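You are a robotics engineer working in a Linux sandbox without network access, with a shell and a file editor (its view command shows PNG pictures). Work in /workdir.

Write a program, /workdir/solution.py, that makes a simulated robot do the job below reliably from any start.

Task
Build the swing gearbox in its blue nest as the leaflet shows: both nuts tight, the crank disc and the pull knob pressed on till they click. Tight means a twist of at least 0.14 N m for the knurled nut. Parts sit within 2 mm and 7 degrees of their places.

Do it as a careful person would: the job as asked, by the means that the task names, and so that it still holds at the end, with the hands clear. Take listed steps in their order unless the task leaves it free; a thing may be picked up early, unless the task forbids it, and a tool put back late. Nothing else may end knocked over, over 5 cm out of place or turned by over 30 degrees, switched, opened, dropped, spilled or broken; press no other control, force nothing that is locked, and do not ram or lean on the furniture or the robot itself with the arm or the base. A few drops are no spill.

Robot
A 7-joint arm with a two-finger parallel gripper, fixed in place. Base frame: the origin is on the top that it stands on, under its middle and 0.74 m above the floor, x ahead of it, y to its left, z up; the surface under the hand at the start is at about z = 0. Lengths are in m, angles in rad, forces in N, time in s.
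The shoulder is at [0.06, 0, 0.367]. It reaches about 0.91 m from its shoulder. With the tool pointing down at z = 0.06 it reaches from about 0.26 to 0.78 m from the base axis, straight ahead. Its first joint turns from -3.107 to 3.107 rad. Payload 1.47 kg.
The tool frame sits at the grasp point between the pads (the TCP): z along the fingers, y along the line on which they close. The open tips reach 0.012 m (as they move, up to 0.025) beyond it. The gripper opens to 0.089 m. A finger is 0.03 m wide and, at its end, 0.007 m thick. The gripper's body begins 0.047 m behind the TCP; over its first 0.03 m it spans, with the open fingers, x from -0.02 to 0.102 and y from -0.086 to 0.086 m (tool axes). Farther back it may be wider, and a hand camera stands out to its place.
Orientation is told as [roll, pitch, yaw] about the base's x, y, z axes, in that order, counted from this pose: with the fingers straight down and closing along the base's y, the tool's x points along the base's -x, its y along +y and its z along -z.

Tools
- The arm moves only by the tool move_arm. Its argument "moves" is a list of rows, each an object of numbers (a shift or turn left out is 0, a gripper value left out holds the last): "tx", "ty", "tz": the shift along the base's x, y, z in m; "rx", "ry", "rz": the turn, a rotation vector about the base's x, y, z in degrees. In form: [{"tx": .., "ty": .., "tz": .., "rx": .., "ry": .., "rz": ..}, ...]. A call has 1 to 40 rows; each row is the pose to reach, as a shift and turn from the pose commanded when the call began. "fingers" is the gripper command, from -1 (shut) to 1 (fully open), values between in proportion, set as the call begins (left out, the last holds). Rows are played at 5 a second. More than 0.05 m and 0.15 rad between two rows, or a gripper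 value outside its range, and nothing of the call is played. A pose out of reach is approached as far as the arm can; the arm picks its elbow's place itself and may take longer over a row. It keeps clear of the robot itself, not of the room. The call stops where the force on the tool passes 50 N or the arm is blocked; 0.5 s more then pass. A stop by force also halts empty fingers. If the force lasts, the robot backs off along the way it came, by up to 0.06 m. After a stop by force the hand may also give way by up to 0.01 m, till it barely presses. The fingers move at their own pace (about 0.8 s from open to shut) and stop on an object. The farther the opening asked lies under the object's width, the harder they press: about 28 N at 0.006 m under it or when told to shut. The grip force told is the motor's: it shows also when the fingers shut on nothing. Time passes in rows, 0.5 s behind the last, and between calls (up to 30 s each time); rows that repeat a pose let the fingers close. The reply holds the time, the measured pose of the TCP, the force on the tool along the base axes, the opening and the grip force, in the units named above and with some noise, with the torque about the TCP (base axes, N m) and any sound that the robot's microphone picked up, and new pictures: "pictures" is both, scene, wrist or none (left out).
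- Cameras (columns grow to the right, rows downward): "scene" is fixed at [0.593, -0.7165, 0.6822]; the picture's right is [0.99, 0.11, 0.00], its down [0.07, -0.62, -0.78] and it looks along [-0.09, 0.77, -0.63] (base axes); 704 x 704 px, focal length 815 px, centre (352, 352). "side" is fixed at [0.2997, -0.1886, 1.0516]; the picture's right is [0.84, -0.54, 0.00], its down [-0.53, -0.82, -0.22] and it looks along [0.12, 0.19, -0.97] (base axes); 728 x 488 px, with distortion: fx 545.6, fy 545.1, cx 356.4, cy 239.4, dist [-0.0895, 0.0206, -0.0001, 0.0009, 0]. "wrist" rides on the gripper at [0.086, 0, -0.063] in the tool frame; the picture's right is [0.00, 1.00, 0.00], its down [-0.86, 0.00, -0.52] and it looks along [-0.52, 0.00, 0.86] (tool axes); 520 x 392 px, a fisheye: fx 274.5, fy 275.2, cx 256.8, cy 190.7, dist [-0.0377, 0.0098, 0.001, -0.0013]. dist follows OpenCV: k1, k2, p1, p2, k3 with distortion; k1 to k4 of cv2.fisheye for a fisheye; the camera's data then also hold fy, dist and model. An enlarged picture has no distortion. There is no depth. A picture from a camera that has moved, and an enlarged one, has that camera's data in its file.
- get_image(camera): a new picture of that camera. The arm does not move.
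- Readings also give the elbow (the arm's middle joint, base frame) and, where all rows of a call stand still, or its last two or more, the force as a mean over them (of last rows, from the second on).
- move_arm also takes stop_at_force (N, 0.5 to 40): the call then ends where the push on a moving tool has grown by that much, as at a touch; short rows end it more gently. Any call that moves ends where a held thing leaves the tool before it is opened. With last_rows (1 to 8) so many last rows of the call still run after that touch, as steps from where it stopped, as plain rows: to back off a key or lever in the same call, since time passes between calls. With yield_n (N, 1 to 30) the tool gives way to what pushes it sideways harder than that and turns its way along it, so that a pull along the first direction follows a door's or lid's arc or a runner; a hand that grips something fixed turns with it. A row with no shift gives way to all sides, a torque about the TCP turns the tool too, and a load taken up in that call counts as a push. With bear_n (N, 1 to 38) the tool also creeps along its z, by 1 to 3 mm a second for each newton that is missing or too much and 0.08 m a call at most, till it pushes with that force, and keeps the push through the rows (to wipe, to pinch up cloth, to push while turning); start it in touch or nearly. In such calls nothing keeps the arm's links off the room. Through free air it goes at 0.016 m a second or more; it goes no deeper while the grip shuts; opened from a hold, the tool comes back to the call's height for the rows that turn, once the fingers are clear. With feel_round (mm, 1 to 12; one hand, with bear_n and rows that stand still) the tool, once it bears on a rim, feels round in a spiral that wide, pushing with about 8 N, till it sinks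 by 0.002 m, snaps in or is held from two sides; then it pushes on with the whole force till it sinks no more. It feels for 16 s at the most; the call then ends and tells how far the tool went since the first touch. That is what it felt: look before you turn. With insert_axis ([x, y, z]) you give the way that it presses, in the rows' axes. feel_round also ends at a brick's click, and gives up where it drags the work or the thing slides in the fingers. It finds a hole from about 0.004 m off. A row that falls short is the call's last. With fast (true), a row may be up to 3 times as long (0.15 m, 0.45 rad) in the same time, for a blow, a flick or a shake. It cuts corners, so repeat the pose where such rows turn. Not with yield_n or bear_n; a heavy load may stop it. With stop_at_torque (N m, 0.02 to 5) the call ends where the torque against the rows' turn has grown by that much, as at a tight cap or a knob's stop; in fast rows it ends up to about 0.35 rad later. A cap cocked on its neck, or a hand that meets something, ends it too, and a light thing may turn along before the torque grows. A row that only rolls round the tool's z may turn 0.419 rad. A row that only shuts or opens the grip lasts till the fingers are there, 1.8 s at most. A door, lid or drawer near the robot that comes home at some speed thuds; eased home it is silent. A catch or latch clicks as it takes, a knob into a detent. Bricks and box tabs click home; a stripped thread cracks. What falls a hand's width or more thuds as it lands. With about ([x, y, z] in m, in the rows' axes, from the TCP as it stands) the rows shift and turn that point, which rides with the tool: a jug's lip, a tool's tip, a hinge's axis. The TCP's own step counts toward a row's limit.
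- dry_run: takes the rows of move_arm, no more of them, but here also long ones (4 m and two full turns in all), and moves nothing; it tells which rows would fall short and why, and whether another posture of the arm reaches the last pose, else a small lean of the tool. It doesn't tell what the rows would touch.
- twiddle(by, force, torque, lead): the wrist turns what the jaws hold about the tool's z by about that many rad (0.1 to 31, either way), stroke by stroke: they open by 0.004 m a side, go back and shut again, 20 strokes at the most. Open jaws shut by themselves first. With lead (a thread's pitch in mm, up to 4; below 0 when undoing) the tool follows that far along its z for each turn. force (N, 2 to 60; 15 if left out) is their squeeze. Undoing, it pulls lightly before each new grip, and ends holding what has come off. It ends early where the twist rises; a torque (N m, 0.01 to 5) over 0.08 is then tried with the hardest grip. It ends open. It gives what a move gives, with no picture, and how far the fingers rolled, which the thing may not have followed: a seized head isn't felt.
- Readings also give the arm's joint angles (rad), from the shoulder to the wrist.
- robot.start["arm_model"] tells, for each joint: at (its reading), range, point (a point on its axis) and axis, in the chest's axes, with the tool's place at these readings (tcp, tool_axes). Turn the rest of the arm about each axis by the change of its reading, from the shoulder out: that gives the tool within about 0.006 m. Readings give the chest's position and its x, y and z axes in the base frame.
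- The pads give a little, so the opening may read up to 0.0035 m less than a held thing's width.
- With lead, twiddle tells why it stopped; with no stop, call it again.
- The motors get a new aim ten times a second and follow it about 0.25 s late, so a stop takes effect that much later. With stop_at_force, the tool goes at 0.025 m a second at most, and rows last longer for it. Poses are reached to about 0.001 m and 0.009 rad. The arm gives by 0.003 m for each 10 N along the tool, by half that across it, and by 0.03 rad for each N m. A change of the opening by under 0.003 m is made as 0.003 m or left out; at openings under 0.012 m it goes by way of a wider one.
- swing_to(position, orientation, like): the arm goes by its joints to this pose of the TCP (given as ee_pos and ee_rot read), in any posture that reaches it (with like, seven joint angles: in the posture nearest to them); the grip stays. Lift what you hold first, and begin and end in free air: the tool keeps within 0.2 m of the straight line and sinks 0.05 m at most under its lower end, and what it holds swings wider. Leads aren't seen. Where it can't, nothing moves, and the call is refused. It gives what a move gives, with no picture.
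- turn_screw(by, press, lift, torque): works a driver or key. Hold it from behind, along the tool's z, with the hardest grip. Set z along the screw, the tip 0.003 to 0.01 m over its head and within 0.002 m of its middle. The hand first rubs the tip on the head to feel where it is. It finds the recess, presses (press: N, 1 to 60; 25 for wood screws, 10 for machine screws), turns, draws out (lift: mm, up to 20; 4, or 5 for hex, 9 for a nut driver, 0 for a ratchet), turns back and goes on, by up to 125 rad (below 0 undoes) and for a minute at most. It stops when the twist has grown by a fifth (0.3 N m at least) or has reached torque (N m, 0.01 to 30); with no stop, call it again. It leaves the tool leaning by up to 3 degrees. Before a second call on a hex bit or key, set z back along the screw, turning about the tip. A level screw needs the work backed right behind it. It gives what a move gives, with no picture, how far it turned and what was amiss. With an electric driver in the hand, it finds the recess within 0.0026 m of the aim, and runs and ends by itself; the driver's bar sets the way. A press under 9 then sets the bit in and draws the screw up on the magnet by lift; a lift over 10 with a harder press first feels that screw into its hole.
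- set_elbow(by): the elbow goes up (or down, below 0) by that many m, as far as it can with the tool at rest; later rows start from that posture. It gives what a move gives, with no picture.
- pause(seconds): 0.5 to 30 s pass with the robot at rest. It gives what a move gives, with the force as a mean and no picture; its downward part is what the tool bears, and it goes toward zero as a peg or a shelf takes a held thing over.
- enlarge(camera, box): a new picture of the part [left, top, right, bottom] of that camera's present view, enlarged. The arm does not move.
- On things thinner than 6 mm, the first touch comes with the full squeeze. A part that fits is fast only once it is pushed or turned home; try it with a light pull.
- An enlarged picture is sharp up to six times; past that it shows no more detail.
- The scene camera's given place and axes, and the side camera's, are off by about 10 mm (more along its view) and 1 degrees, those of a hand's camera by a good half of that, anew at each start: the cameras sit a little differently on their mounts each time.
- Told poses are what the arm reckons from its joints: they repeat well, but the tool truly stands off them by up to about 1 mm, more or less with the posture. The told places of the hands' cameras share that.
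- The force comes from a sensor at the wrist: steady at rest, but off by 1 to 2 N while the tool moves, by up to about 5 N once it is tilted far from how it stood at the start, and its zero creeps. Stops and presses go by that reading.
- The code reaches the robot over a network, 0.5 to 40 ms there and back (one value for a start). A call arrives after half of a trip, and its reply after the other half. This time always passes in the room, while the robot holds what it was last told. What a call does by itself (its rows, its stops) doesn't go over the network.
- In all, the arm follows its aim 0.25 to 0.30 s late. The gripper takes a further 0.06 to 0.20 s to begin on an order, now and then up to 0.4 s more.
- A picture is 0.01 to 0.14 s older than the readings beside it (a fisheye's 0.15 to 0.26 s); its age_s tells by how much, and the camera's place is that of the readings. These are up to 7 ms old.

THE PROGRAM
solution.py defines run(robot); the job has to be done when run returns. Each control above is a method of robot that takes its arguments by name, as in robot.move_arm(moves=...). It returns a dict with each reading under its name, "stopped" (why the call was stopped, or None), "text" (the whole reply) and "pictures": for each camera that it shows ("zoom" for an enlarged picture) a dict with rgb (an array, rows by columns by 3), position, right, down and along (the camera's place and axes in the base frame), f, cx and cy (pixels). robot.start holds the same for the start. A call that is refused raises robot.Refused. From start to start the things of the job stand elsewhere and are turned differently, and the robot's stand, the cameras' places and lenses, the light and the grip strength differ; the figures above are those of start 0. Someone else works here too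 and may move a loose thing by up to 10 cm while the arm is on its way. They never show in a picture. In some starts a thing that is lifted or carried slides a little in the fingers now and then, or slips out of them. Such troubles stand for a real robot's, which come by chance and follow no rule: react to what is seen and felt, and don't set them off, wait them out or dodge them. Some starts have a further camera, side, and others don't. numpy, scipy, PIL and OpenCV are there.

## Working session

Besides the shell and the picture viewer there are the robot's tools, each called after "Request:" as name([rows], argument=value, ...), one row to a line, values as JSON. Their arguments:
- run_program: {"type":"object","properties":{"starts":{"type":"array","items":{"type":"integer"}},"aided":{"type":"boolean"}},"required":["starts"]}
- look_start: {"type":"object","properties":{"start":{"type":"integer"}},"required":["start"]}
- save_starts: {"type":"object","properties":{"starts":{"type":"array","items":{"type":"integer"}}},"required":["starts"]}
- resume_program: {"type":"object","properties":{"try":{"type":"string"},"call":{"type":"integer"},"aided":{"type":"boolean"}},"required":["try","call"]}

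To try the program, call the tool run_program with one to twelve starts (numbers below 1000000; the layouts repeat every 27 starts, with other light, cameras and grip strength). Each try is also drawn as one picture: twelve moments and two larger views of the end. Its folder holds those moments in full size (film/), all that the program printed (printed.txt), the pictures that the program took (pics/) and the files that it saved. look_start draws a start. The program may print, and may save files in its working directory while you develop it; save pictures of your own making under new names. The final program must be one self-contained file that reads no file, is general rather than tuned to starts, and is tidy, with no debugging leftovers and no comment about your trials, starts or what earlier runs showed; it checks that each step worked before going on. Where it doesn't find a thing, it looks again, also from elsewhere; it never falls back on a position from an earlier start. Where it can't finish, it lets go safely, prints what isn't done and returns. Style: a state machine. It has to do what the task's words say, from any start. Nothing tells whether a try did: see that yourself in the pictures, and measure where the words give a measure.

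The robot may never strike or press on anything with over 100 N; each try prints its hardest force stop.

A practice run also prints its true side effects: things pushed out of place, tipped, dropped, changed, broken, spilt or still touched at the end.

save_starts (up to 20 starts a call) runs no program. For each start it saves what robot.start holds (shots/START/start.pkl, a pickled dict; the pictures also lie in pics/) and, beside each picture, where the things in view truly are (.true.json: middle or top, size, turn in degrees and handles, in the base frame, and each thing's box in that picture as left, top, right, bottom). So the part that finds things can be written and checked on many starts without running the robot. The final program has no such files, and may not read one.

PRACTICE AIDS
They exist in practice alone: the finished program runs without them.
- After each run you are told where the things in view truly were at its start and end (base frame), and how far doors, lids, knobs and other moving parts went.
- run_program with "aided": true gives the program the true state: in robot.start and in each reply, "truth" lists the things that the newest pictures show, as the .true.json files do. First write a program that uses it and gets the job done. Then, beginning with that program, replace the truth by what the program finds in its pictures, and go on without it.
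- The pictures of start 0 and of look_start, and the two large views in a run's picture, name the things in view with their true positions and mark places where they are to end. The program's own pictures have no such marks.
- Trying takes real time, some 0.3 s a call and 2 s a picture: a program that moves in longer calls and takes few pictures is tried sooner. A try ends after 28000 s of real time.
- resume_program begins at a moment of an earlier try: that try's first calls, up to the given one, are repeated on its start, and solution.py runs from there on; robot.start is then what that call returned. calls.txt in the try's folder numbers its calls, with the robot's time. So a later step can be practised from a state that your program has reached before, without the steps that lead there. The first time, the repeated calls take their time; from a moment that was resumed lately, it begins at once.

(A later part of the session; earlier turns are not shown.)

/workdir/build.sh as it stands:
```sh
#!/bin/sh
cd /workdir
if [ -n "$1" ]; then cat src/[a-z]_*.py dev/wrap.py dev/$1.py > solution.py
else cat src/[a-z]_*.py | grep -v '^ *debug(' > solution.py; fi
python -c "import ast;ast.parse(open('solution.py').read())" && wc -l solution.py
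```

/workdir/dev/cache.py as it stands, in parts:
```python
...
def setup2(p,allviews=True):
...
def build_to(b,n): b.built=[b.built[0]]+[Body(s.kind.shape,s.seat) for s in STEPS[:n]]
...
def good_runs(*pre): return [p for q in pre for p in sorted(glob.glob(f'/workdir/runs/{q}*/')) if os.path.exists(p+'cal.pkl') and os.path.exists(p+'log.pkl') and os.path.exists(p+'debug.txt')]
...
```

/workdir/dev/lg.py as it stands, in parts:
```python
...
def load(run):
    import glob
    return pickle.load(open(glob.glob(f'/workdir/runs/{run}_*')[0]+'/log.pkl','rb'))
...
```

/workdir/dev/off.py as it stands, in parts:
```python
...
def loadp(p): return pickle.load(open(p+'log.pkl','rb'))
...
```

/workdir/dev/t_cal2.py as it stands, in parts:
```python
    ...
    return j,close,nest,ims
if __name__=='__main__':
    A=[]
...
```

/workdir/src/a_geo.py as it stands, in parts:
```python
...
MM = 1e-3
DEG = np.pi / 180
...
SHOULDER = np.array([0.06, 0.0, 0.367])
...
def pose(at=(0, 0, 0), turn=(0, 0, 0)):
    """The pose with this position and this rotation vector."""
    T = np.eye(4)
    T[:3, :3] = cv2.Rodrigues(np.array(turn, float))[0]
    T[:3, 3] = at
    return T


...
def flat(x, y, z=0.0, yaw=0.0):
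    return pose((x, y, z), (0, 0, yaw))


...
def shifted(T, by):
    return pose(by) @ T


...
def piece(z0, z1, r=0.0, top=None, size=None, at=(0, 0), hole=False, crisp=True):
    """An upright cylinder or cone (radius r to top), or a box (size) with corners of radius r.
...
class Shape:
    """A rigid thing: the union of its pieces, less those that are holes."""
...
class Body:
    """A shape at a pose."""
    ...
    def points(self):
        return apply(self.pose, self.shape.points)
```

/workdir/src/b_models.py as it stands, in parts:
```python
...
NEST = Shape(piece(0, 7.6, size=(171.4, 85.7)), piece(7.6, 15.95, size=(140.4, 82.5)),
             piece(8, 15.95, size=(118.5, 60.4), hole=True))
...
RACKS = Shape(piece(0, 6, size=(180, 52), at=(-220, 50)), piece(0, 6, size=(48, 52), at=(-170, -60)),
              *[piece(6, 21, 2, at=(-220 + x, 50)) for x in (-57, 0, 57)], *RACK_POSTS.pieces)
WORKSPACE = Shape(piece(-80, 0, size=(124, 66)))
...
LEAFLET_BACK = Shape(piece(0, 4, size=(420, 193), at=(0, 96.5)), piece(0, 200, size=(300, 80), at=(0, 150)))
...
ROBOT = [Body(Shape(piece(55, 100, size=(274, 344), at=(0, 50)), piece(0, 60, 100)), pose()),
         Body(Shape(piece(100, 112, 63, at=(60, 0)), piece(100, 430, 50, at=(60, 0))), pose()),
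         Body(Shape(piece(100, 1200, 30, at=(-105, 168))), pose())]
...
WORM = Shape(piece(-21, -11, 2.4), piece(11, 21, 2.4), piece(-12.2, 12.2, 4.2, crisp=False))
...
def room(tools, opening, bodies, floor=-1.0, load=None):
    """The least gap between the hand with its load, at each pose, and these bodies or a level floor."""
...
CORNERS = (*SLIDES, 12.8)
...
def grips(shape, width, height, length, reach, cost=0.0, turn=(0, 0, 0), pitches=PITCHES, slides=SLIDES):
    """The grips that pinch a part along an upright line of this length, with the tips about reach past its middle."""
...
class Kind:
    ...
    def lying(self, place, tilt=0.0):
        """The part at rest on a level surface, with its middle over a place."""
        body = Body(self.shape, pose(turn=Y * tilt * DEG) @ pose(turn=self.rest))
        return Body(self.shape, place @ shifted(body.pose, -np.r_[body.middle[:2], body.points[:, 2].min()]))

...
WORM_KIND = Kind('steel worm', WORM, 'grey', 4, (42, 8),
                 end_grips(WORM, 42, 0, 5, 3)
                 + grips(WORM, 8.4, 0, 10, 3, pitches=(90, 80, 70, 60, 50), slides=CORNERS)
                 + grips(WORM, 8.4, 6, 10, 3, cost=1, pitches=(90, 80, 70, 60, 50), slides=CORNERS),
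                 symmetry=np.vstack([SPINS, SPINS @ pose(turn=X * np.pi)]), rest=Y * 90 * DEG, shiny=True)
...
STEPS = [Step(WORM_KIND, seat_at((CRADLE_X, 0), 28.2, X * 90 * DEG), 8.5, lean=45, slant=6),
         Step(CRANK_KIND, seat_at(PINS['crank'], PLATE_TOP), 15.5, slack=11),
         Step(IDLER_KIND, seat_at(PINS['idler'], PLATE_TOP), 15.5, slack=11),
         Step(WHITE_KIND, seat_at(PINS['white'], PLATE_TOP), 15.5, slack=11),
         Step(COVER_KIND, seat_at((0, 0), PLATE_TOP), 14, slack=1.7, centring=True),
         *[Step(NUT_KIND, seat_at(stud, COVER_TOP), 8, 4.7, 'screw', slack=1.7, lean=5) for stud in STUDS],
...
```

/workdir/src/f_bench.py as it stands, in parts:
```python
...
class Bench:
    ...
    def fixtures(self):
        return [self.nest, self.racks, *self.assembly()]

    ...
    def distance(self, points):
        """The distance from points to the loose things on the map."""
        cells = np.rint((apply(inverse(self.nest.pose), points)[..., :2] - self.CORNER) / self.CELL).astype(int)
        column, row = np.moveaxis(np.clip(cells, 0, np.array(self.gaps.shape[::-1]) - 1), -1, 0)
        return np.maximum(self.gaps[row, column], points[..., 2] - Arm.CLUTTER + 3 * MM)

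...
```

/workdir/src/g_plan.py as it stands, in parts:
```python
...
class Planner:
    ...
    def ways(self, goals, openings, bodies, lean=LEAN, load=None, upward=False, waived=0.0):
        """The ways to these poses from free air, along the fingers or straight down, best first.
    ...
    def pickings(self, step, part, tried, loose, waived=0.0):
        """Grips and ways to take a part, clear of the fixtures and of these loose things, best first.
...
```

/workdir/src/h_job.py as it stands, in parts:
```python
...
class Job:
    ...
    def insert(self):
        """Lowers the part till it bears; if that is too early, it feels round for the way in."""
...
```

Request:
run_program(starts=[492,493,494,497,447,448,449,450,451,452,453,456])

```text
start 492: the program ran to its end; ended at 766 s after 397 calls; force stops 0; side effects: none; picture: runs/048_start492/film.png
truly, at the start (base frame, m): crank gear middle [0.242, 0.227, 0.017], turned -63.0 degrees; idler gear middle [0.132, 0.344, 0.01], turned 117.0 degrees; worm gear middle [0.221, 0.41, 0.018], turned -154.0 degrees; steel worm middle [0.369, -0.094, 0.004], turned 94.0 degrees; gearbox cover middle [0.43, -0.154, 0.014], turned 158.0 degrees; knurled nut middle [0.498, -0.094, 0.006], turned 132.0 degrees; knurled nut middle [0.318, -0.248, 0.006], turned -164.0 degrees; crank disc middle [0.399, -0.353, 0.009], turned 64.0 degrees; pull knob middle [0.391, -0.014, 0.01], turned -12.0 degrees; gearbox plate middle [0.267, 0.026, 0.028], turned -46.0 degrees
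truly, at the end (base frame, m): crank gear middle [0.286, 0.007, 0.031], turned -153.0 degrees; idler gear middle [0.268, 0.026, 0.024], turned -23.0 degrees; worm gear middle [0.25, 0.045, 0.032], turned -174.0 degrees; steel worm middle [0.237, 0.058, 0.028], turned -46.0 degrees; gearbox cover middle [0.268, 0.026, 0.027], turned -46.0 degrees; knurled nut middle [0.246, 0.018, 0.045], turned 98.0 degrees; knurled nut middle [0.314, 0.005, 0.045], turned -94.0 degrees; crank disc middle [0.286, 0.007, 0.049], turned -45.0 degrees; pull knob middle [0.25, 0.045, 0.052], turned -23.0 degrees; gearbox plate middle [0.268, 0.026, 0.028], turned -46.0 degrees; gearbox leaflet middle [0.476, 0.211, 0.133], turned -46.0 degrees
approach: the knurled nut is no longer seen where it was
The gearbox is built.

start 493: the program ran to its end; ended at 738 s after 327 calls; force stops 0; side effects: none; picture: runs/048_start493/film.png
truly, at the start (base frame, m): crank gear middle [0.302, -0.116, 0.017], turned 162.0 degrees; idler gear middle [0.376, -0.007, 0.01], turned -20.0 degrees; worm gear middle [0.177, 0.165, 0.018], turned 92.0 degrees; steel worm middle [0.222, -0.315, 0.01], turned -1.0 degrees; gearbox cover middle [0.04, -0.527, 0.014], turned 156.0 degrees; knurled nut middle [0.327, -0.258, 0.006], turned 28.0 degrees; knurled nut middle [0.273, -0.422, 0.006], turned -36.0 degrees; crank disc middle [-0.024, -0.209, 0.009], turned -171.0 degrees; pull knob middle [0.123, -0.437, 0.01], turned -84.0 degrees; gearbox plate middle [0.202, -0.218, 0.028], turned -96.0 degrees; gearbox leaflet middle [0.473, -0.284, 0.133], turned -93.0 degrees
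truly, at the end (base frame, m): crank gear middle [0.199, -0.244, 0.031], turned 111.0 degrees; idler gear middle [0.202, -0.218, 0.024], turned -82.0 degrees; worm gear middle [0.205, -0.192, 0.032], turned -42.0 degrees; steel worm middle [0.206, -0.173, 0.028], turned -96.0 degrees; gearbox cover middle [0.202, -0.218, 0.027], turned -96.0 degrees; knurled nut middle [0.182, -0.207, 0.045], turned -23.0 degrees; knurled nut middle [0.216, -0.267, 0.045], turned -87.0 degrees; crank disc middle [0.199, -0.244, 0.049], turned -94.0 degrees; pull knob middle [0.205, -0.192, 0.052], turned -94.0 degrees; gearbox plate middle [0.202, -0.218, 0.028], turned -96.0 degrees; gearbox leaflet middle [0.473, -0.284, 0.133], turned -93.0 degrees
approach: the steel worm is no longer seen where it was
approach: the yellow idler gear is no longer seen where it was
The gearbox is built.

start 494: the program ran to its end; ended at 742 s after 338 calls; force stops 0; side effects: none; picture: runs/048_start494/film.png
truly, at the start (base frame, m): crank gear middle [0.345, -0.054, 0.017], turned 98.0 degrees; idler gear middle [0.271, -0.323, 0.01], turned -135.0 degrees; worm gear middle [0.39, 0.102, 0.018], turned -179.0 degrees; steel worm middle [0.21, -0.316, 0.004], turned -152.0 degrees; gearbox cover middle [0.305, -0.45, 0.014], turned -170.0 degrees; knurled nut middle [0.053, -0.285, 0.006], turned -108.0 degrees; knurled nut middle [0.173, -0.469, 0.006], turned 171.0 degrees; crank disc middle [0.285, -0.066, 0.009], turned 39.0 degrees; pull knob middle [0.037, -0.333, 0.01], turned 142.0 degrees; gearbox leaflet middle [0.49, -0.147, 0.133], turned -94.0 degrees; gearbox plate middle [0.204, -0.142, 0.028], turned -94.0 degrees
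truly, at the end (base frame, m): crank gear middle [0.202, -0.168, 0.031], turned 64.0 degrees; idler gear middle [0.204, -0.143, 0.024], turned -155.0 degrees; worm gear middle [0.206, -0.117, 0.032], turned -50.0 degrees; steel worm middle [0.207, -0.098, 0.028], turned -95.0 degrees; gearbox cover middle [0.204, -0.143, 0.027], turned -95.0 degrees; knurled nut middle [0.183, -0.132, 0.045], turned -25.0 degrees; knurled nut middle [0.219, -0.191, 0.045], turned 57.0 degrees; crank disc middle [0.202, -0.168, 0.049], turned -95.0 degrees; pull knob middle [0.206, -0.117, 0.052], turned -116.0 degrees; gearbox plate middle [0.204, -0.143, 0.028], turned -95.0 degrees; gearbox leaflet middle [0.49, -0.147, 0.133], turned -94.0 degrees
carry: stopped on the way: the held thing left the tool; the commanded pose is now the measured one
The gearbox is built.

start 497: the program ran to its end; ended at 497 s after 343 calls; force stops 0; side effects: none; picture: runs/048_start497/film.png
truly, at the start (base frame, m): crank gear middle [0.356, -0.019, 0.017], turned 80.0 degrees; idler gear middle [0.323, -0.244, 0.01], turned 59.0 degrees; worm gear middle [0.232, 0.167, 0.018], turned 168.0 degrees; steel worm middle [0.15, -0.177, 0.004], turned 110.0 degrees; gearbox cover middle [0.274, -0.516, 0.014], turned -125.0 degrees; knurled nut middle [0.21, -0.412, 0.006], turned 138.0 degrees; knurled nut middle [0.031, -0.229, 0.006], turned 3.0 degrees; crank disc middle [0.138, -0.291, 0.009], turned -65.0 degrees; pull knob middle [0.082, -0.388, 0.01], turned -46.0 degrees; gearbox leaflet middle [0.488, -0.153, 0.133], turned -96.0 degrees; gearbox plate middle [0.219, -0.164, 0.028], turned -97.0 degrees
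truly, at the end (base frame, m): crank gear middle [0.356, -0.019, 0.017], turned 80.0 degrees; idler gear middle [0.323, -0.244, 0.01], turned 59.0 degrees; worm gear middle [0.232, 0.167, 0.018], turned 168.0 degrees; steel worm middle [0.093, -0.116, 0.005], turned -70.0 degrees; gearbox cover middle [0.274, -0.516, 0.014], turned -125.0 degrees; knurled nut middle [0.21, -0.412, 0.006], turned 138.0 degrees; knurled nut middle [0.031, -0.229, 0.006], turned 3.0 degrees; crank disc middle [0.138, -0.291, 0.009], turned -65.0 degrees; pull knob middle [0.082, -0.388, 0.01], turned -46.0 degrees; gearbox plate middle [0.219, -0.164, 0.028], turned -97.0 degrees; gearbox leaflet middle [0.488, -0.153, 0.133], turned -96.0 degrees
grasp: the fingers did not get down round the steel worm
approach: there is no way to take the steel worm
approach: there is no way to take the steel worm
approach: there is no way to take the steel worm
approach: there is no way to take the steel worm
approach: there is no way to take the steel worm
approach: there is no way to take the steel worm
approach: there is no way to take the steel worm
approach: there is no way to take the steel worm
approach: there is no way to take the steel worm
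approach: there is no way to take the steel worm
approach: there is no way to take the steel worm
approach: there is no way to take the steel worm
approach: there is no way to take the steel worm
approach: there is no way to take the steel worm
approach: there is no way to take the steel worm
approach: there is no way to take the steel worm
approach: there is no way to take the steel worm
approach: there is no way to take the steel worm
approach: there is no way to take the steel worm
Not done: steel worm, black crank gear, yellow idler gear, white gear, cover, knurled nut, knurled nut, pull knob, crank disc

start 447: the program ran to its end; ended at 645 s after 301 calls; force stops 0; side effects: none; picture: runs/048_start447/film.png
truly, at the start (base frame, m): crank gear middle [0.021, 0.315, 0.017], turned 110.0 degrees; idler gear middle [0.164, 0.404, 0.01], turned -87.0 degrees; worm gear middle [0.257, 0.296, 0.018], turned -113.0 degrees; steel worm middle [0.298, 0.218, 0.004], turned 74.0 degrees; gearbox cover middle [0.386, 0.173, 0.014], turned -6.0 degrees; knurled nut middle [0.337, 0.28, 0.006], turned 34.0 degrees; knurled nut middle [0.43, -0.068, 0.006], turned 116.0 degrees; crank disc middle [0.319, 0.012, 0.009], turned -7.0 degrees; pull knob middle [0.487, -0.106, 0.01], turned -154.0 degrees
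truly, at the end (base frame, m): idler gear middle [0.265, 0.141, 0.024], turned -67.0 degrees; worm gear middle [0.245, 0.159, 0.032], turned -105.0 degrees; steel worm middle [0.231, 0.171, 0.028], turned -41.0 degrees; gearbox cover middle [0.264, 0.142, 0.027], turned -41.0 degrees; knurled nut middle [0.243, 0.131, 0.045], turned 33.0 degrees; knurled nut middle [0.312, 0.125, 0.045], turned 108.0 degrees; crank disc middle [0.284, 0.124, 0.049], turned -41.0 degrees; pull knob middle [0.245, 0.159, 0.052], turned -103.0 degrees; gearbox plate middle [0.264, 0.142, 0.028], turned -41.0 degrees; gearbox leaflet middle [0.479, 0.33, 0.133], turned -41.0 degrees
The gearbox is built.

start 448: the program ran to its end; ended at 636 s after 292 calls; force stops 0; side effects: none; picture: runs/048_start448/film.png
truly, at the start (base frame, m): crank gear middle [0.246, 0.405, 0.017], turned -36.0 degrees; idler gear middle [0.168, 0.421, 0.01], turned 96.0 degrees; worm gear middle [0.067, 0.34, 0.024], turned 74.0 degrees; steel worm middle [0.336, 0.447, 0.004], turned -97.0 degrees; gearbox cover middle [0.658, 0.356, 0.014], turned -135.0 degrees; knurled nut middle [0.332, 0.4, 0.006], turned -91.0 degrees; knurled nut middle [0.367, 0.375, 0.006], turned 5.0 degrees; crank disc middle [0.37, 0.2, 0.009], turned -96.0 degrees; pull knob middle [0.472, 0.265, 0.01], turned 66.0 degrees; gearbox plate middle [0.334, 0.287, 0.028], turned -1.0 degrees; gearbox leaflet middle [0.337, 0.566, 0.133], turned -1.0 degrees
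truly, at the end (base frame, m): crank gear middle [0.36, 0.287, 0.031], turned -48.0 degrees; idler gear middle [0.334, 0.287, 0.024], turned 38.0 degrees; worm gear middle [0.308, 0.287, 0.032], turned -43.0 degrees; steel worm middle [0.29, 0.288, 0.028], turned -1.0 degrees; gearbox cover middle [0.334, 0.287, 0.027], turned -1.0 degrees; knurled nut middle [0.382, 0.306, 0.045], turned -100.0 degrees; knurled nut middle [0.325, 0.266, 0.045], turned -51.0 degrees; crank disc middle [0.36, 0.287, 0.049], turned 0.0 degrees; pull knob middle [0.308, 0.287, 0.052], turned 56.0 degrees; gearbox plate middle [0.334, 0.287, 0.028], turned -1.0 degrees; gearbox leaflet middle [0.337, 0.566, 0.133], turned -1.0 degrees
The gearbox is built.

start 449: the program ran to its end; ended at 689 s after 301 calls; force stops 0; side effects: none; picture: runs/048_start449/film.png
truly, at the start (base frame, m): crank gear middle [0.168, 0.782, 0.017], turned 25.0 degrees; idler gear middle [0.421, 0.536, 0.01], turned 180.0 degrees; worm gear middle [0.171, 0.389, 0.018], turned -167.0 degrees; steel worm middle [0.431, 0.632, 0.004], turned 60.0 degrees; gearbox cover middle [0.297, 0.093, 0.014], turned -158.0 degrees; knurled nut middle [0.394, 0.188, 0.006], turned -131.0 degrees; knurled nut middle [0.342, 0.301, 0.006], turned 113.0 degrees; crank disc middle [0.408, 0.36, 0.009], turned 145.0 degrees; pull knob middle [0.436, 0.269, 0.01], turned 18.0 degrees; gearbox plate middle [0.296, 0.454, 0.028], turned -89.0 degrees
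truly, at the end (base frame, m): crank gear middle [0.296, 0.428, 0.031], turned -122.0 degrees; idler gear middle [0.296, 0.454, 0.024], turned -133.0 degrees; worm gear middle [0.295, 0.48, 0.032], turned 117.0 degrees; steel worm middle [0.295, 0.499, 0.028], turned 91.0 degrees; gearbox cover middle [0.296, 0.454, 0.027], turned -89.0 degrees; knurled nut middle [0.274, 0.463, 0.045], turned -140.0 degrees; knurled nut middle [0.315, 0.407, 0.045], turned 166.0 degrees; crank disc middle [0.296, 0.428, 0.049], turned -93.0 degrees; pull knob middle [0.295, 0.48, 0.052], turned 18.0 degrees; gearbox plate middle [0.296, 0.454, 0.028], turned -89.0 degrees; gearbox leaflet middle [0.581, 0.476, 0.133], turned -90.0 degrees
carry: stopped on the way: the held thing left the tool; the commanded pose is now the measured one
The gearbox is built.

start 450: the program ran to its end; ended at 697 s after 296 calls; force stops 0; side effects: none; picture: runs/048_start450/film.png
truly, at the start (base frame, m): crank gear middle [0.435, 0.009, 0.017], turned -45.0 degrees; idler gear middle [0.312, 0.116, 0.01], turned 82.0 degrees; worm gear middle [0.177, 0.208, 0.024], turned 40.0 degrees; steel worm middle [0.396, -0.163, 0.004], turned -121.0 degrees; gearbox cover middle [0.573, -0.209, 0.014], turned 92.0 degrees; knurled nut middle [0.43, -0.102, 0.006], turned 66.0 degrees; knurled nut middle [0.264, -0.178, 0.006], turned 72.0 degrees; crank disc middle [0.411, -0.282, 0.009], turned 14.0 degrees; pull knob middle [0.402, 0.075, 0.01], turned 15.0 degrees; gearbox plate middle [0.309, 0.011, 0.028], turned -49.0 degrees
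truly, at the end (base frame, m): crank gear middle [0.327, -0.008, 0.031], turned -37.0 degrees; idler gear middle [0.31, 0.011, 0.024], turned 41.0 degrees; worm gear middle [0.292, 0.031, 0.032], turned -57.0 degrees; steel worm middle [0.28, 0.045, 0.028], turned 131.0 degrees; gearbox cover middle [0.31, 0.011, 0.027], turned -49.0 degrees; knurled nut middle [0.355, -0.012, 0.045], turned 97.0 degrees; knurled nut middle [0.288, 0.004, 0.045], turned 38.0 degrees; crank disc middle [0.327, -0.008, 0.049], turned -47.0 degrees; pull knob middle [0.292, 0.031, 0.052], turned -34.0 degrees; gearbox plate middle [0.31, 0.011, 0.028], turned -49.0 degrees; gearbox leaflet middle [0.514, 0.196, 0.133], turned -52.0 degrees
approach: the steel worm is no longer seen where it was
The gearbox is built.

start 451: the program ran to its end; ended at 758 s after 372 calls; force stops 0; side effects: none; picture: runs/048_start451/film.png
truly, at the start (base frame, m): crank gear middle [0.578, 0.544, 0.017], turned -159.0 degrees; idler gear middle [0.768, 0.386, 0.01], turned 160.0 degrees; worm gear middle [0.576, 0.255, 0.018], turned -150.0 degrees; steel worm middle [0.517, 0.238, 0.004], turned 49.0 degrees; gearbox cover middle [0.361, 0.12, 0.014], turned 130.0 degrees; knurled nut middle [0.456, 0.198, 0.006], turned 7.0 degrees; knurled nut middle [0.171, 0.21, 0.006], turned 135.0 degrees; crank disc middle [0.256, 0.155, 0.009], turned 34.0 degrees; pull knob middle [0.337, 0.305, 0.01], turned -28.0 degrees; gearbox plate middle [0.439, 0.286, 0.028], turned -131.0 degrees; gearbox leaflet middle [0.648, 0.102, 0.133], turned -131.0 degrees
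truly, at the end (base frame, m): crank gear middle [0.421, 0.267, 0.031], turned -138.0 degrees; idler gear middle [0.438, 0.286, 0.024], turned -150.0 degrees; worm gear middle [0.456, 0.306, 0.032], turned 145.0 degrees; steel worm middle [0.468, 0.32, 0.028], turned 49.0 degrees; gearbox cover middle [0.439, 0.286, 0.027], turned -131.0 degrees; knurled nut middle [0.422, 0.238, 0.045], turned 52.0 degrees; knurled nut middle [0.428, 0.307, 0.045], turned 98.0 degrees; crank disc middle [0.421, 0.267, 0.049], turned -133.0 degrees; pull knob middle [0.456, 0.306, 0.052], turned -8.0 degrees; gearbox plate middle [0.439, 0.286, 0.028], turned -131.0 degrees; gearbox leaflet middle [0.648, 0.102, 0.133], turned -131.0 degrees
carry: stopped on the way: the held thing left the tool; the commanded pose is now the measured one
The gearbox is built.

start 452: the program ran to its end; ended at 630 s after 289 calls; force stops 0; side effects: none; picture: runs/048_start452/film.png
truly, at the start (base frame, m): crank gear middle [0.503, -0.375, 0.017], turned -11.0 degrees; idler gear middle [0.745, -0.401, 0.01], turned 83.0 degrees; worm gear middle [0.774, -0.272, 0.018], turned -6.0 degrees; steel worm middle [0.239, -0.288, 0.004], turned -165.0 degrees; gearbox cover middle [0.335, -0.375, 0.014], turned 152.0 degrees; knurled nut middle [0.289, -0.189, 0.006], turned -113.0 degrees; knurled nut middle [0.208, -0.167, 0.006], turned -86.0 degrees; crank disc middle [0.192, -0.39, 0.009], turned 4.0 degrees; pull knob middle [0.146, -0.288, 0.01], turned -24.0 degrees; gearbox plate middle [0.418, -0.283, 0.028], turned 176.0 degrees
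truly, at the end (base frame, m): crank gear middle [0.392, -0.282, 0.031], turned 27.0 degrees; idler gear middle [0.418, -0.284, 0.024], turned 4.0 degrees; worm gear middle [0.444, -0.285, 0.032], turned -52.0 degrees; steel worm middle [0.463, -0.286, 0.028], turned 176.0 degrees; gearbox cover middle [0.418, -0.284, 0.027], turned 176.0 degrees; knurled nut middle [0.428, -0.263, 0.045], turned -153.0 degrees; knurled nut middle [0.37, -0.3, 0.045], turned -99.0 degrees; crank disc middle [0.392, -0.282, 0.049], turned 180.0 degrees; pull knob middle [0.444, -0.285, 0.052], turned -14.0 degrees; gearbox plate middle [0.418, -0.284, 0.028], turned 177.0 degrees; gearbox leaflet middle [0.342, -0.563, 0.133], turned 175.0 degrees
The gearbox is built.

start 453: the program ran to its end; ended at 634 s after 291 calls; force stops 0; side effects: none; picture: runs/048_start453/film.png
truly, at the start (base frame, m): crank gear middle [0.509, 0.027, 0.017], turned -124.0 degrees; idler gear middle [0.178, 0.163, 0.01], turned 7.0 degrees; worm gear middle [0.377, 0.109, 0.024], turned -153.0 degrees; steel worm middle [0.296, 0.176, 0.01], turned -116.0 degrees; gearbox cover middle [0.574, -0.227, 0.014], turned -179.0 degrees; knurled nut middle [0.607, -0.112, 0.006], turned 14.0 degrees; knurled nut middle [0.631, -0.075, 0.006], turned 162.0 degrees; crank disc middle [0.561, -0.075, 0.009], turned -24.0 degrees; pull knob middle [0.561, -0.357, 0.01], turned 140.0 degrees; gearbox plate middle [0.448, -0.073, 0.028], turned -48.0 degrees; gearbox leaflet middle [0.642, 0.133, 0.133], turned -47.0 degrees
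truly, at the end (base frame, m): crank gear middle [0.466, -0.092, 0.031], turned -124.0 degrees; idler gear middle [0.449, -0.073, 0.024], turned 48.0 degrees; worm gear middle [0.431, -0.053, 0.032], turned 125.0 degrees; steel worm middle [0.419, -0.04, 0.028], turned 132.0 degrees; gearbox cover middle [0.449, -0.073, 0.027], turned -48.0 degrees; knurled nut middle [0.494, -0.095, 0.045], turned 44.0 degrees; knurled nut middle [0.427, -0.081, 0.045], turned 91.0 degrees; crank disc middle [0.466, -0.092, 0.049], turned -49.0 degrees; pull knob middle [0.431, -0.053, 0.052], turned 140.0 degrees; gearbox plate middle [0.449, -0.073, 0.028], turned -48.0 degrees; gearbox leaflet middle [0.642, 0.133, 0.133], turned -47.0 degrees
approach: the knurled nut is no longer seen where it was
The gearbox is built.

start 456: the program ran to its end; ended at 717 s after 363 calls; force stops 0; side effects: none; picture: runs/048_start456/film.png
truly, at the start (base frame, m): crank gear middle [0.157, 0.433, 0.017], turned -85.0 degrees; idler gear middle [0.204, 0.343, 0.01], turned -77.0 degrees; worm gear middle [0.36, 0.156, 0.018], turned -122.0 degrees; steel worm middle [-0.042, 0.252, 0.004], turned 56.0 degrees; gearbox cover middle [0.495, -0.012, 0.014], turned 153.0 degrees; knurled nut middle [0.432, 0.086, 0.006], turned -52.0 degrees; knurled nut middle [0.266, 0.033, 0.006], turned -80.0 degrees; crank disc middle [0.279, -0.027, 0.009], turned -55.0 degrees; pull knob middle [0.464, -0.174, 0.01], turned 23.0 degrees; gearbox leaflet middle [0.545, 0.196, 0.133], turned -44.0 degrees; gearbox plate middle [0.326, 0.078, 0.028], turned -39.0 degrees
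truly, at the end (base frame, m): crank gear middle [0.346, 0.062, 0.031], turned -176.0 degrees; idler gear middle [0.326, 0.078, 0.024], turned -79.0 degrees; worm gear middle [0.306, 0.094, 0.032], turned 119.0 degrees; steel worm middle [0.291, 0.106, 0.028], turned 142.0 degrees; gearbox cover middle [0.326, 0.078, 0.027], turned -38.0 degrees; knurled nut middle [0.375, 0.064, 0.045], turned -87.0 degrees; knurled nut middle [0.306, 0.067, 0.045], turned -96.0 degrees; crank disc middle [0.346, 0.062, 0.049], turned -41.0 degrees; pull knob middle [0.306, 0.094, 0.052], turned 114.0 degrees; gearbox plate middle [0.326, 0.078, 0.028], turned -38.0 degrees; gearbox leaflet middle [0.545, 0.196, 0.133], turned -44.0 degrees
The gearbox is built.
```

```bash
cd /workdir && cat > dev/t_mc.py <<'E'
from dev.cache import *
import os
def cases():
    if os.path.exists('dev/mc.pkl'): return pickle.load(open('dev/mc.pkl','rb'))
    lay={}
    for p in good_runs('01','02','03','047'): lay[int(p.split('_start')[1][:-1])%27]=p
    rnd=np.random.default_rng(1); out=[]
    for l,p in sorted(lay.items()):
        trim,nest,plate,leaf=pickle.load(open(p+'cal.pkl','rb')); first=[]
        for n,k,r in loadp(p)[:25]:
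            for t in r.get('truth') or []:
                if t['name'] in KN and all(np.linalg.norm(np.array(t['centre'])-o['centre'])>0.003 for o in first) and sum(o['name']==t['name'] for o in first)<1+('nut' in t['name']): first.append(t)
        for t in first:
            k=KN[t['name']]; m=0
            for _ in range(300):
                a=rnd.uniform(0,2*np.pi); c=np.array(t['centre'][:2])+rnd.uniform(0.05,0.1)*np.r_[np.cos(a),np.sin(a)]
                P=k.lying(flat(*c,0,t['yaw']*DEG)).points[::4]*[1,1,0]+0.002*Z
                if min(b.distance(P).min() for b in (Body(NEST,nest),Body(RACKS,nest),Body(LEAFLET_BACK,leaf),ROBOT[0]))<0.015: continue
                out.append((l,p,t['name'],c,t['yaw'])); m+=1
                if m==12: break
    pickle.dump(out,open('dev/mc.pkl','wb')); return out
def job_for(p):
    trim,nest,plate,leaf=pickle.load(open(p+'cal.pkl','rb')); j,V=setup2(p); j.arm.floor=0.04; j.arm.work=[Body(WORKSPACE,shifted(nest,0.05*Z))]; return j
if __name__=='__main__':
    C=cases(); cur=None; bad=[]
    for l,p,name,c,yaw in C:
        if p!=cur: cur=p; j=job_for(p)
        k=KN[name]; n=[s.kind for s in STEPS].index(k) if False else next(i for i,s in enumerate(STEPS) if s.kind is k); build_to(j.bench,n)
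        g=np.r_[c,0]; ped=max(abs(c[0])-.137,abs(c[1]-.05)-.172); Rr=np.linalg.norm(c-SHOULDER[:2]); lf=j.arm.furniture[1].distance(g+0.002*Z)
        if ped>0.07 and Rr<0.7 and lf>0.07: continue
        part=k.lying(flat(*c,0,yaw*DEG))
        if not j.planner.pickings(STEPS[n],part,[],[],waived=2.5*MM): bad.append((l,p,name,c,yaw)); print(l,name,c*1000,yaw,'ped %.0f R %.0f leaf %.0f'%(ped*1000,Rr*1000,lf*1000),flush=True)
    print(len(bad),len(C)); pickle.dump(bad,open('dev/mc_bad.pkl','wb'))
E
timeout 570 ./py -m dev.t_mc
```

```text
1 crank gear [-27.04 194.51] -156.0 ped -27 R 213 leaf 331
1 crank gear [ 43.85 188.55] -156.0 ped -33 R 189 leaf 301
1 steel worm [ 38.03 204.02] -55.0 ped -18 R 205 leaf 289
1 steel worm [ 94.7  186.06] -55.0 ped -36 R 189 leaf 286
1 steel worm [ 82.34 220.45] -55.0 ped -2 R 222 leaf 257
1 steel worm [117.35 180.27] -55.0 ped -20 R 189 leaf 287
1 steel worm [ 64.69 221.71] -55.0 ped -0 R 222 leaf 262
1 steel worm [108.63 219.19] -55.0 ped -3 R 225 leaf 250
1 steel worm [ 33.99 218.79] -55.0 ped -3 R 220 leaf 278
1 steel worm [ 25.63 233.09] -55.0 ped 11 R 236 leaf 270
2 idler gear [814.09 423.15] -169.0 ped 677 R 865 leaf 284
2 idler gear [817.68 428.51] -169.0 ped 681 R 870 leaf 290
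3 gearbox cover [685.31 476.59] -23.0 ped 548 R 786 leaf 124
5 crank disc [  80.98 -107.61] 141.0 ped -14 R 110 leaf 401
7 worm gear [110.63 156.74] 92.0 ped -26 R 165 leaf 359
7 worm gear [102.64 192.67] 92.0 ped -29 R 197 leaf 389
7 worm gear [ 91.36 190.87] 92.0 ped -31 R 193 leaf 396
11 steel worm [131.8  -83.98] 110.0 ped -5 R 110 leaf 266
11 steel worm [121.69 -85.95] 110.0 ped -15 R 106 leaf 276
11 steel worm [ 101.74 -123.11] 110.0 ped 1 R 130 leaf 292
13 crank gear [947.64 -39.75] -18.0 ped 811 R 889 leaf 70
13 crank gear [978.43 -44.27] -18.0 ped 841 R 919 leaf 67
13 crank gear [975.21 -52.4 ] -18.0 ped 838 R 917 leaf 59
```

```bash
cd /workdir && cat > dev/t_mc2.py <<'E'
from dev.t_mc import *
import dev.off as O
C=[c for c in cases() if max(abs(c[3][0])-.137,abs(c[3][1]-.05)-.172)<0.012]
p11=[c for c in C if c[0]==11][0][1]; C.append((11,p11,'steel worm',np.array([0.093,-0.116]),110))
extra=grips(WORM,8.4,6,10,3,cost=1,pitches=(40,30,20),slides=CORNERS)+grips(WORM,4.8,17,8,2.4,cost=4,pitches=(90,70,50,40,30,20),slides=CORNERS)
print(len(extra)); cur=None
for l,p,name,c,yaw in C:
    if p!=cur: cur=p; j=job_for(p)
    k=KN[name]; part=k.lying(flat(*c,0,yaw*DEG)); res=[]
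    for g in k.grips+extra*(k is WORM_KIND):
        goals=part.pose@k.symmetry@g.tool; goals=goals[(room(goals,g.width+.009,ROBOT[:1])>0.0015)&(goals[:,2,2]<-0.2)]
        if len(goals): res+=[(round(np.arccos(-w.goal[2,2])/DEG),round(g.width*1000,1),round(g.pitch/DEG),round(float(w.cost+g.cost),1),round(room([w.goal],g.width+.009,ROBOT[:1])[0]*1000)) for w in j.planner.ways(goals,(g.width,g.width+.009),j.bench.fixtures(),78*DEG,waived=2.5*MM)]
    print(l,name,c*1000,'ped %.0f'%(max(abs(c[0])-.137,abs(c[1]-.05)-.172)*1000),len(res),min([r for r in res if r[0]<47],key=lambda r:r[3],default=None),min(res,key=lambda r:r[3],default=None),flush=True)
E
timeout 570 ./py -m dev.t_mc2
```

```text
Traceback (most recent call last):
  File "/workdir/dev/t_mc2.py", line 5, in <module>
    extra=grips(WORM,8.4,6,10,3,cost=1,pitches=(40,30,20),slides=CORNERS)+grips(WORM,4.8,17,8,2.4,cost=4,pitches=(90,70,50,40,30,20),slides=CORNERS)
                                                                          ~~~~~^^^^^^^^^^^^^^^^^^^^^^^^^^^^^^^^^^^^^^^^^^^^^^^^^^^^^^^^^^^^^^^^^^^^^
  File "/workdir/src/b_models.py", line 133, in grips
    wider = [Body(Shape(p), pose()) for p in shape.pieces if p[4] > (width / 2 + 0.5) * MM and not any(turn)]
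                  ~~~~~^^^
  File "/workdir/src/a_geo.py", line 127, in __init__
    self.rim_points, self.rim_tangents = map(np.vstack, zip(*crisp_rims))
    ^^^^^^^^^^^^^^^^^^^^^^^^^^^^^^^^^^
ValueError: not enough values to unpack (expected 2, got 0)
```

```bash
cd /workdir && sed -n 107,150p src/a_geo.py
```

```text
def piece(z0, z1, r=0.0, top=None, size=None, at=(0, 0), hole=False, crisp=True):
    """An upright cylinder or cone (radius r to top), or a box (size) with corners of radius r.

    Only the edges of crisp pieces are looked for in pictures.
    """
    core = (0, 0) if size is None else np.array(size) / 2 - r
    return np.r_[np.r_[at, core, r, r if top is None else top, z0, z1] * MM, hole, crisp]


class Shape:
    """A rigid thing: the union of its pieces, less those that are holes."""

    def __init__(self, *pieces):
        self.pieces = np.array(pieces)
        self.hole, self.crisp = self.pieces[:, 8:].T > 0
        rims = [[self.rim(p, p[4], p[6]), self.rim(p, p[5], p[7])] for p in self.pieces]
        self.hulls = [np.vstack([low[0], high[0]]) for (low, high), p in zip(rims, self.pieces) if not p[8]]
        crisp_rims = itertools.chain(*itertools.compress(rims, self.crisp))
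        self.rim_points, self.rim_tangents = map(np.vstack, zip(*crisp_rims))
        self.points = np.vstack(self.hulls)
        self.low, self.high = self.points.min(0), self.points.max(0)
        self.middle = (self.low + self.high) / 2
        self.radius = np.linalg.norm(self.points - self.middle, axis=1).max()

    @staticmethod
    def rim(p, r, z):
        """Points and tangents round a piece's outline."""
        step = max(1.2 * MM, (4 * (p[2] + p[3]) + 2 * np.pi * r) / 130)
        points, tangents = [], []
        for k, sign in enumerate([(1, 1), (-1, 1), (-1, -1), (1, -1)]):
            corner = np.r_[p[:2] + p[2:4] * sign, z]
            count = max(3, round(np.pi / 2 * r / step)) if r > 0 else 0
            for a in (k + (np.arange(count) + 0.5) / max(count, 1)) * np.pi / 2:
                points.append(corner + r * np.array([np.cos(a), np.sin(a), 0]))
                tangents.append([-np.sin(a), np.cos(a), 0])
            a = (k + 1) * np.pi / 2
            normal, tangent = np.array([np.cos(a), np.sin(a), 0]), np.array([-np.sin(a), np.cos(a), 0])
            length = 2 * p[2 + k % 2]
            for s in np.linspace(0, length, int(np.ceil(length / step)) + 1)[:-1]:
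                points.append(corner + r * normal + s * tangent)
                tangents.append(tangent)
        return np.array(points), np.array(tangents)
```

```bash
cd /workdir && cat > /tmp/e.py <<'E'
import sys; sys.path.insert(0,'dev'); from sub import sub
sub('b_models.py',[("""    wider = [Body(Shape(p), pose()) for p in shape.pieces if p[4] > (width / 2 + 0.5) * MM and not any(turn)]
""","""    wider = [Body(Shape(piece(z0, z1, r)), pose()) for r, _, z0, z1 in shape.pieces[:, 4:8] / MM
             if r > width / 2 + 0.5 and not any(turn)]
""")])
E
python /tmp/e.py; timeout 570 ./py -m dev.t_mc2
```

```text
248
0 crank gear [135.7  229.11] ped 7 1978 (14, 11.9, 14, 5.8, 9) (14, 11.9, 14, 5.8, 9)
1 crank gear [-27.04 194.51] ped -27 0 None None
1 crank gear [ 43.85 188.55] ped -33 0 None None
1 crank gear [ 34.66 212.5 ] ped -10 20 (45, 6.0, 45, 24.3, 6) (60, 11.9, 60, 15.5, 5)
1 steel worm [ 38.03 204.02] ped -18 0 None None
1 steel worm [ 94.7  186.06] ped -36 0 None None
1 steel worm [ 82.34 220.45] ped -2 1 None (50, 4.8, 40, 12.4, 11)
1 steel worm [117.35 180.27] ped -20 0 None None
1 steel worm [ 64.69 221.71] ped -0 2 None (50, 4.8, 40, 12.1, 12)
1 steel worm [108.63 219.19] ped -3 1 None (50, 4.8, 40, 12.6, 10)
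1 steel worm [ 33.99 218.79] ped -3 0 None None
1 steel worm [ 25.63 233.09] ped 11 0 None None
5 idler gear [ 27.88 220.77] ped -1 10 (45, 36.7, 45, 17.8, 4) (60, 12.0, 60, 13.9, 6)
5 idler gear [ 65.31 230.95] ped 9 129 (8, 12.0, 8, 7.9, 7) (8, 12.0, 8, 7.9, 7)
5 crank disc [  80.98 -107.61] ped -14 0 None None
5 crank disc [ 119.57 -119.53] ped -2 48 (45, 25.0, 45, 11.2, 6) (45, 25.0, 45, 11.2, 6)
7 worm gear [146.41 115.63] ped 9 1058 (14, 9.0, 14, 6.3, 11) (14, 9.0, 14, 6.3, 11)
7 worm gear [110.63 156.74] ped -26 0 None None
7 worm gear [137.44 104.84] ped 0 269 (22, 28.7, 22, 8.1, 9) (22, 28.7, 22, 8.1, 9)
7 worm gear [102.64 192.67] ped -29 0 None None
7 worm gear [ 91.36 190.87] ped -31 0 None None
11 worm gear [147.92 170.02] ped 11 1469 (8, 9.0, 8, 5.2, 9) (8, 9.0, 8, 5.2, 9)
11 steel worm [131.8  -83.98] ped -5 0 None None
11 steel worm [121.69 -85.95] ped -15 0 None None
11 steel worm [ 101.74 -123.11] ped 1 9 None (50, 8.4, 40, 9.4, 10)
11 steel worm [ 147.85 -106.93] ped 11 11 (40, 42.0, 0, 15.6, 4) (50, 42.0, 0, 6.6, 9)
11 steel worm [ 134.87 -117.75] ped -2 8 (30, 8.4, 60, 20.6, 4) (50, 4.8, 40, 13.3, 19)
15 crank gear [ -9.28 226.23] ped 4 350 (14, 11.9, 14, 7.1, 8) (14, 11.9, 14, 7.1, 8)
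15 crank gear [ 28.79 231.89] ped 10 789 (14, 11.9, 14, 5.8, 9) (14, 11.9, 14, 5.8, 9)
18 worm gear [111.1  145.46] ped -26 0 None None
18 worm gear [112.35 167.17] ped -25 0 None None
18 worm gear [114.36 160.4 ] ped -23 0 None None
18 worm gear [123.88 155.87] ped -13 8 (45, 28.7, 45, 23.2, 3) (60, 28.7, 60, 18.3, 4)
18 worm gear [117.75 195.53] ped -19 10 None (60, 28.7, 60, 16.7, 5)
18 worm gear [104.32 163.63] ped -33 0 None None
18 worm gear [108.65 150.48] ped -28 0 None None
18 worm gear [ 90.79 185.97] ped -36 0 None None
18 worm gear [126.98 192.1 ] ped -10 19 (45, 28.7, 45, 15.2, 6) (60, 28.7, 60, 12.7, 8)
18 worm gear [104.44 147.74] ped -33 0 None None
19 knurled nut [108.12 228.02] ped 6 159 (45, 16.7, 45, 6.9, 8) (45, 16.7, 45, 6.9, 8)
19 knurled nut [118.19 128.05] ped -19 0 None None
19 knurled nut [ 85.24 218.48] ped -4 21 (45, 16.7, 45, 11.0, 7) (45, 16.7, 45, 11.0, 7)
19 knurled nut [121.87 128.55] ped -15 0 None None
19 knurled nut [110.94 145.58] ped -26 0 None None
20 knurled nut [ 129.92 -109.03] ped -7 88 (45, 16.7, 45, 10.6, 8) (45, 16.7, 45, 10.6, 8)
21 idler gear [129.74 193.2 ] ped -7 3 None (60, 12.0, 60, 17.4, 5)
21 idler gear [144.58 102.96] ped 8 128 (45, 36.7, 45, 9.0, 10) (45, 36.7, 45, 9.0, 10)
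21 idler gear [124.15 180.39] ped -13 0 None None
21 idler gear [146.7   97.48] ped 10 179 (8, 12.0, 8, 8.2, 7) (8, 12.0, 8, 8.2, 7)
24 steel worm [ 31.87 188.11] ped -34 0 None None
24 steel worm [-91.66 207.64] ped -14 0 None None
24 steel worm [-115.76  200.61] ped -21 0 None None
24 steel worm [  8.13 225.05] ped 3 9 None (50, 4.8, 40, 11.3, 17)
24 steel worm [  3.46 183.28] ped -39 0 None None
24 steel worm [-87.69 168.02] ped -49 0 None None
11 steel worm [  93. -116.] ped -6 9 None (50, 8.4, 40, 11.7, 8)
```

```bash
cd /workdir && cat > /tmp/t.py <<'E'
import cv2,glob,numpy as np
f=sorted(glob.glob('runs/048_start497/pics/*.png'))
a=[x for x in f if 'scene' in x][:1]+f[-3:]
I=[cv2.resize(cv2.imread(f),(400,400)) for f in a]
cv2.imwrite('view/s.png',np.hstack(I))
E
python /tmp/t.py
```

```text
(no output)
```

View /workdir/view/s.png

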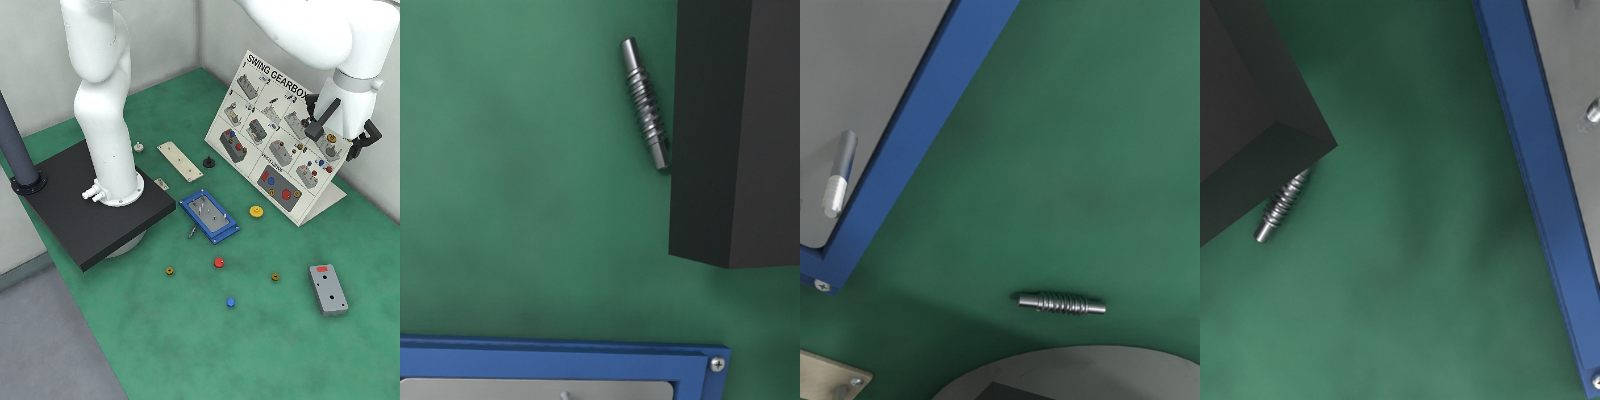

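```bash
cd /workdir && sed -n 14,40p runs/048_start497/calls.txt | tr '\n' ';'; ls runs/048_start497/pics | grep png | head -16 | tr '\n' ' '; cat > dev/r11.py <<'E'
def run(robot):
    r = robot.start
    print({k: r[k] for k in ('ee_pos', 'ee_rot', 'opening', 'stopped', 'wrist_force', 'joint angles')}, [l for l in r['text'].split('\n') if 'reach' in l])
    for cam in ('scene', 'wrist'):
        print([(t['centre'], t['yaw'], t['tilt']) for t in robot.get_image(camera=cam)['truth'] if 'steel' in t['name']])
E
./build.sh r11
```

```text
14 16.1 s swing_to;15 18.1 s swing_to;16 19.1 s pause;17 19.1 s get_image;18 19.2 s enlarge;19 22.3 s swing_to;20 23.3 s pause;21 23.3 s enlarge;22 27.3 s swing_to;23 28.9 s swing_to;24 29.9 s pause;25 29.9 s enlarge;26 33.0 s move_arm;27 35.0 s swing_to;28 37.5 s swing_to;29 39.4 s swing_to;30 40.4 s pause;31 40.4 s enlarge;32 41.5 s move_arm;33 44.1 s move_arm;34 46.0 s move_arm;35 48.6 s swing_to;36 50.3 s swing_to;37 51.9 s swing_to;38 53.7 s swing_to;39 54.7 s pause;40 54.7 s enlarge;000_scene.png 000_side.png 000_wrist.png 015_wrist.png 016_zoom.png 021_wrist.png 022_zoom.png 026_zoom.png 031_zoom.png 039_zoom.png 050_zoom.png 051_wrist.png 055_zoom.png 059_zoom.png 060_wrist.png 064_zoom.png 2059 solution.py
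```

Request:
resume_program(try="048_start497", call=32, aided=true)

```text
start 497: the program ran to its end; ended at 41 s after 2 calls; force stops 0; side effects: none; picture: runs/049_start497/film.png
truly, at the start (base frame, m): crank gear middle [0.356, -0.019, 0.017], turned 80.0 degrees; idler gear middle [0.323, -0.244, 0.01], turned 59.0 degrees; worm gear middle [0.232, 0.167, 0.018], turned 168.0 degrees; steel worm middle [0.15, -0.177, 0.004], turned 110.0 degrees; gearbox cover middle [0.274, -0.516, 0.014], turned -125.0 degrees; knurled nut middle [0.21, -0.412, 0.006], turned 138.0 degrees; knurled nut middle [0.031, -0.229, 0.006], turned 3.0 degrees; crank disc middle [0.138, -0.291, 0.009], turned -65.0 degrees; pull knob middle [0.082, -0.388, 0.01], turned -46.0 degrees; gearbox leaflet middle [0.488, -0.153, 0.133], turned -96.0 degrees; gearbox plate middle [0.219, -0.164, 0.028], turned -97.0 degrees
truly, at the end (base frame, m): crank gear middle [0.356, -0.019, 0.017], turned 80.0 degrees; idler gear middle [0.323, -0.244, 0.01], turned 59.0 degrees; worm gear middle [0.232, 0.167, 0.018], turned 168.0 degrees; steel worm middle [0.15, -0.177, 0.004], turned 110.0 degrees; gearbox cover middle [0.274, -0.516, 0.014], turned -125.0 degrees; knurled nut middle [0.21, -0.412, 0.006], turned 138.0 degrees; knurled nut middle [0.031, -0.229, 0.006], turned 3.0 degrees; crank disc middle [0.138, -0.291, 0.009], turned -65.0 degrees; pull knob middle [0.082, -0.388, 0.01], turned -46.0 degrees; gearbox plate middle [0.219, -0.164, 0.028], turned -97.0 degrees; gearbox leaflet middle [0.488, -0.153, 0.133], turned -96.0 degrees
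{'ee_pos': [0.1182, -0.1887, 0.0743], 'ee_rot': [0.002, 0.52, -2.78], 'opening': 0.0176, 'stopped': None, 'wrist_force': [-0.2, 0.0, 0.1], 'joint angles': [-2.634, 0.737, 0.866, 2.508, 2.866, -0.449, 1.222]} []
[([0.15, -0.177, 0.004], 110.0, 176)]
[([0.15, -0.177, 0.004], 110.0, 176)]
```

Request:
resume_program(try="048_start497", call=33, aided=true)

```text
start 497: the program ran to its end; ended at 44 s after 2 calls; force stops 0; side effects: none; picture: runs/050_start497/film.png
truly, at the start (base frame, m): crank gear middle [0.356, -0.019, 0.017], turned 80.0 degrees; idler gear middle [0.323, -0.244, 0.01], turned 59.0 degrees; worm gear middle [0.232, 0.167, 0.018], turned 168.0 degrees; steel worm middle [0.15, -0.177, 0.004], turned 110.0 degrees; gearbox cover middle [0.274, -0.516, 0.014], turned -125.0 degrees; knurled nut middle [0.21, -0.412, 0.006], turned 138.0 degrees; knurled nut middle [0.031, -0.229, 0.006], turned 3.0 degrees; crank disc middle [0.138, -0.291, 0.009], turned -65.0 degrees; pull knob middle [0.082, -0.388, 0.01], turned -46.0 degrees; gearbox leaflet middle [0.488, -0.153, 0.133], turned -96.0 degrees; gearbox plate middle [0.219, -0.164, 0.028], turned -97.0 degrees
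truly, at the end (base frame, m): crank gear middle [0.356, -0.019, 0.017], turned 80.0 degrees; idler gear middle [0.323, -0.244, 0.01], turned 59.0 degrees; worm gear middle [0.232, 0.167, 0.018], turned 168.0 degrees; steel worm middle [0.093, -0.116, 0.005], turned -70.0 degrees; gearbox cover middle [0.274, -0.516, 0.014], turned -125.0 degrees; knurled nut middle [0.21, -0.412, 0.006], turned 138.0 degrees; knurled nut middle [0.031, -0.229, 0.006], turned 3.0 degrees; crank disc middle [0.138, -0.291, 0.009], turned -65.0 degrees; pull knob middle [0.082, -0.388, 0.01], turned -46.0 degrees; gearbox plate middle [0.219, -0.164, 0.028], turned -97.0 degrees; gearbox leaflet middle [0.488, -0.153, 0.133], turned -96.0 degrees
{'ee_pos': [0.1372, -0.181, 0.0386], 'ee_rot': [0.002, 0.524, -2.782], 'opening': 0.0176, 'stopped': None, 'wrist_force': [-0.1, 0.1, 0.1], 'joint angles': [-2.501, 0.826, 0.784, 2.508, 2.756, -0.33, 1.353]} ["out of reach, approached as far as the arm can: row 10 (row 10: the arm would meet the robot's body; short by 0.006 m and 0.0 rad)"]
[([0.093, -0.116, 0.005], -70.0, 86)]
[([0.093, -0.116, 0.005], -70.0, 86)]
```

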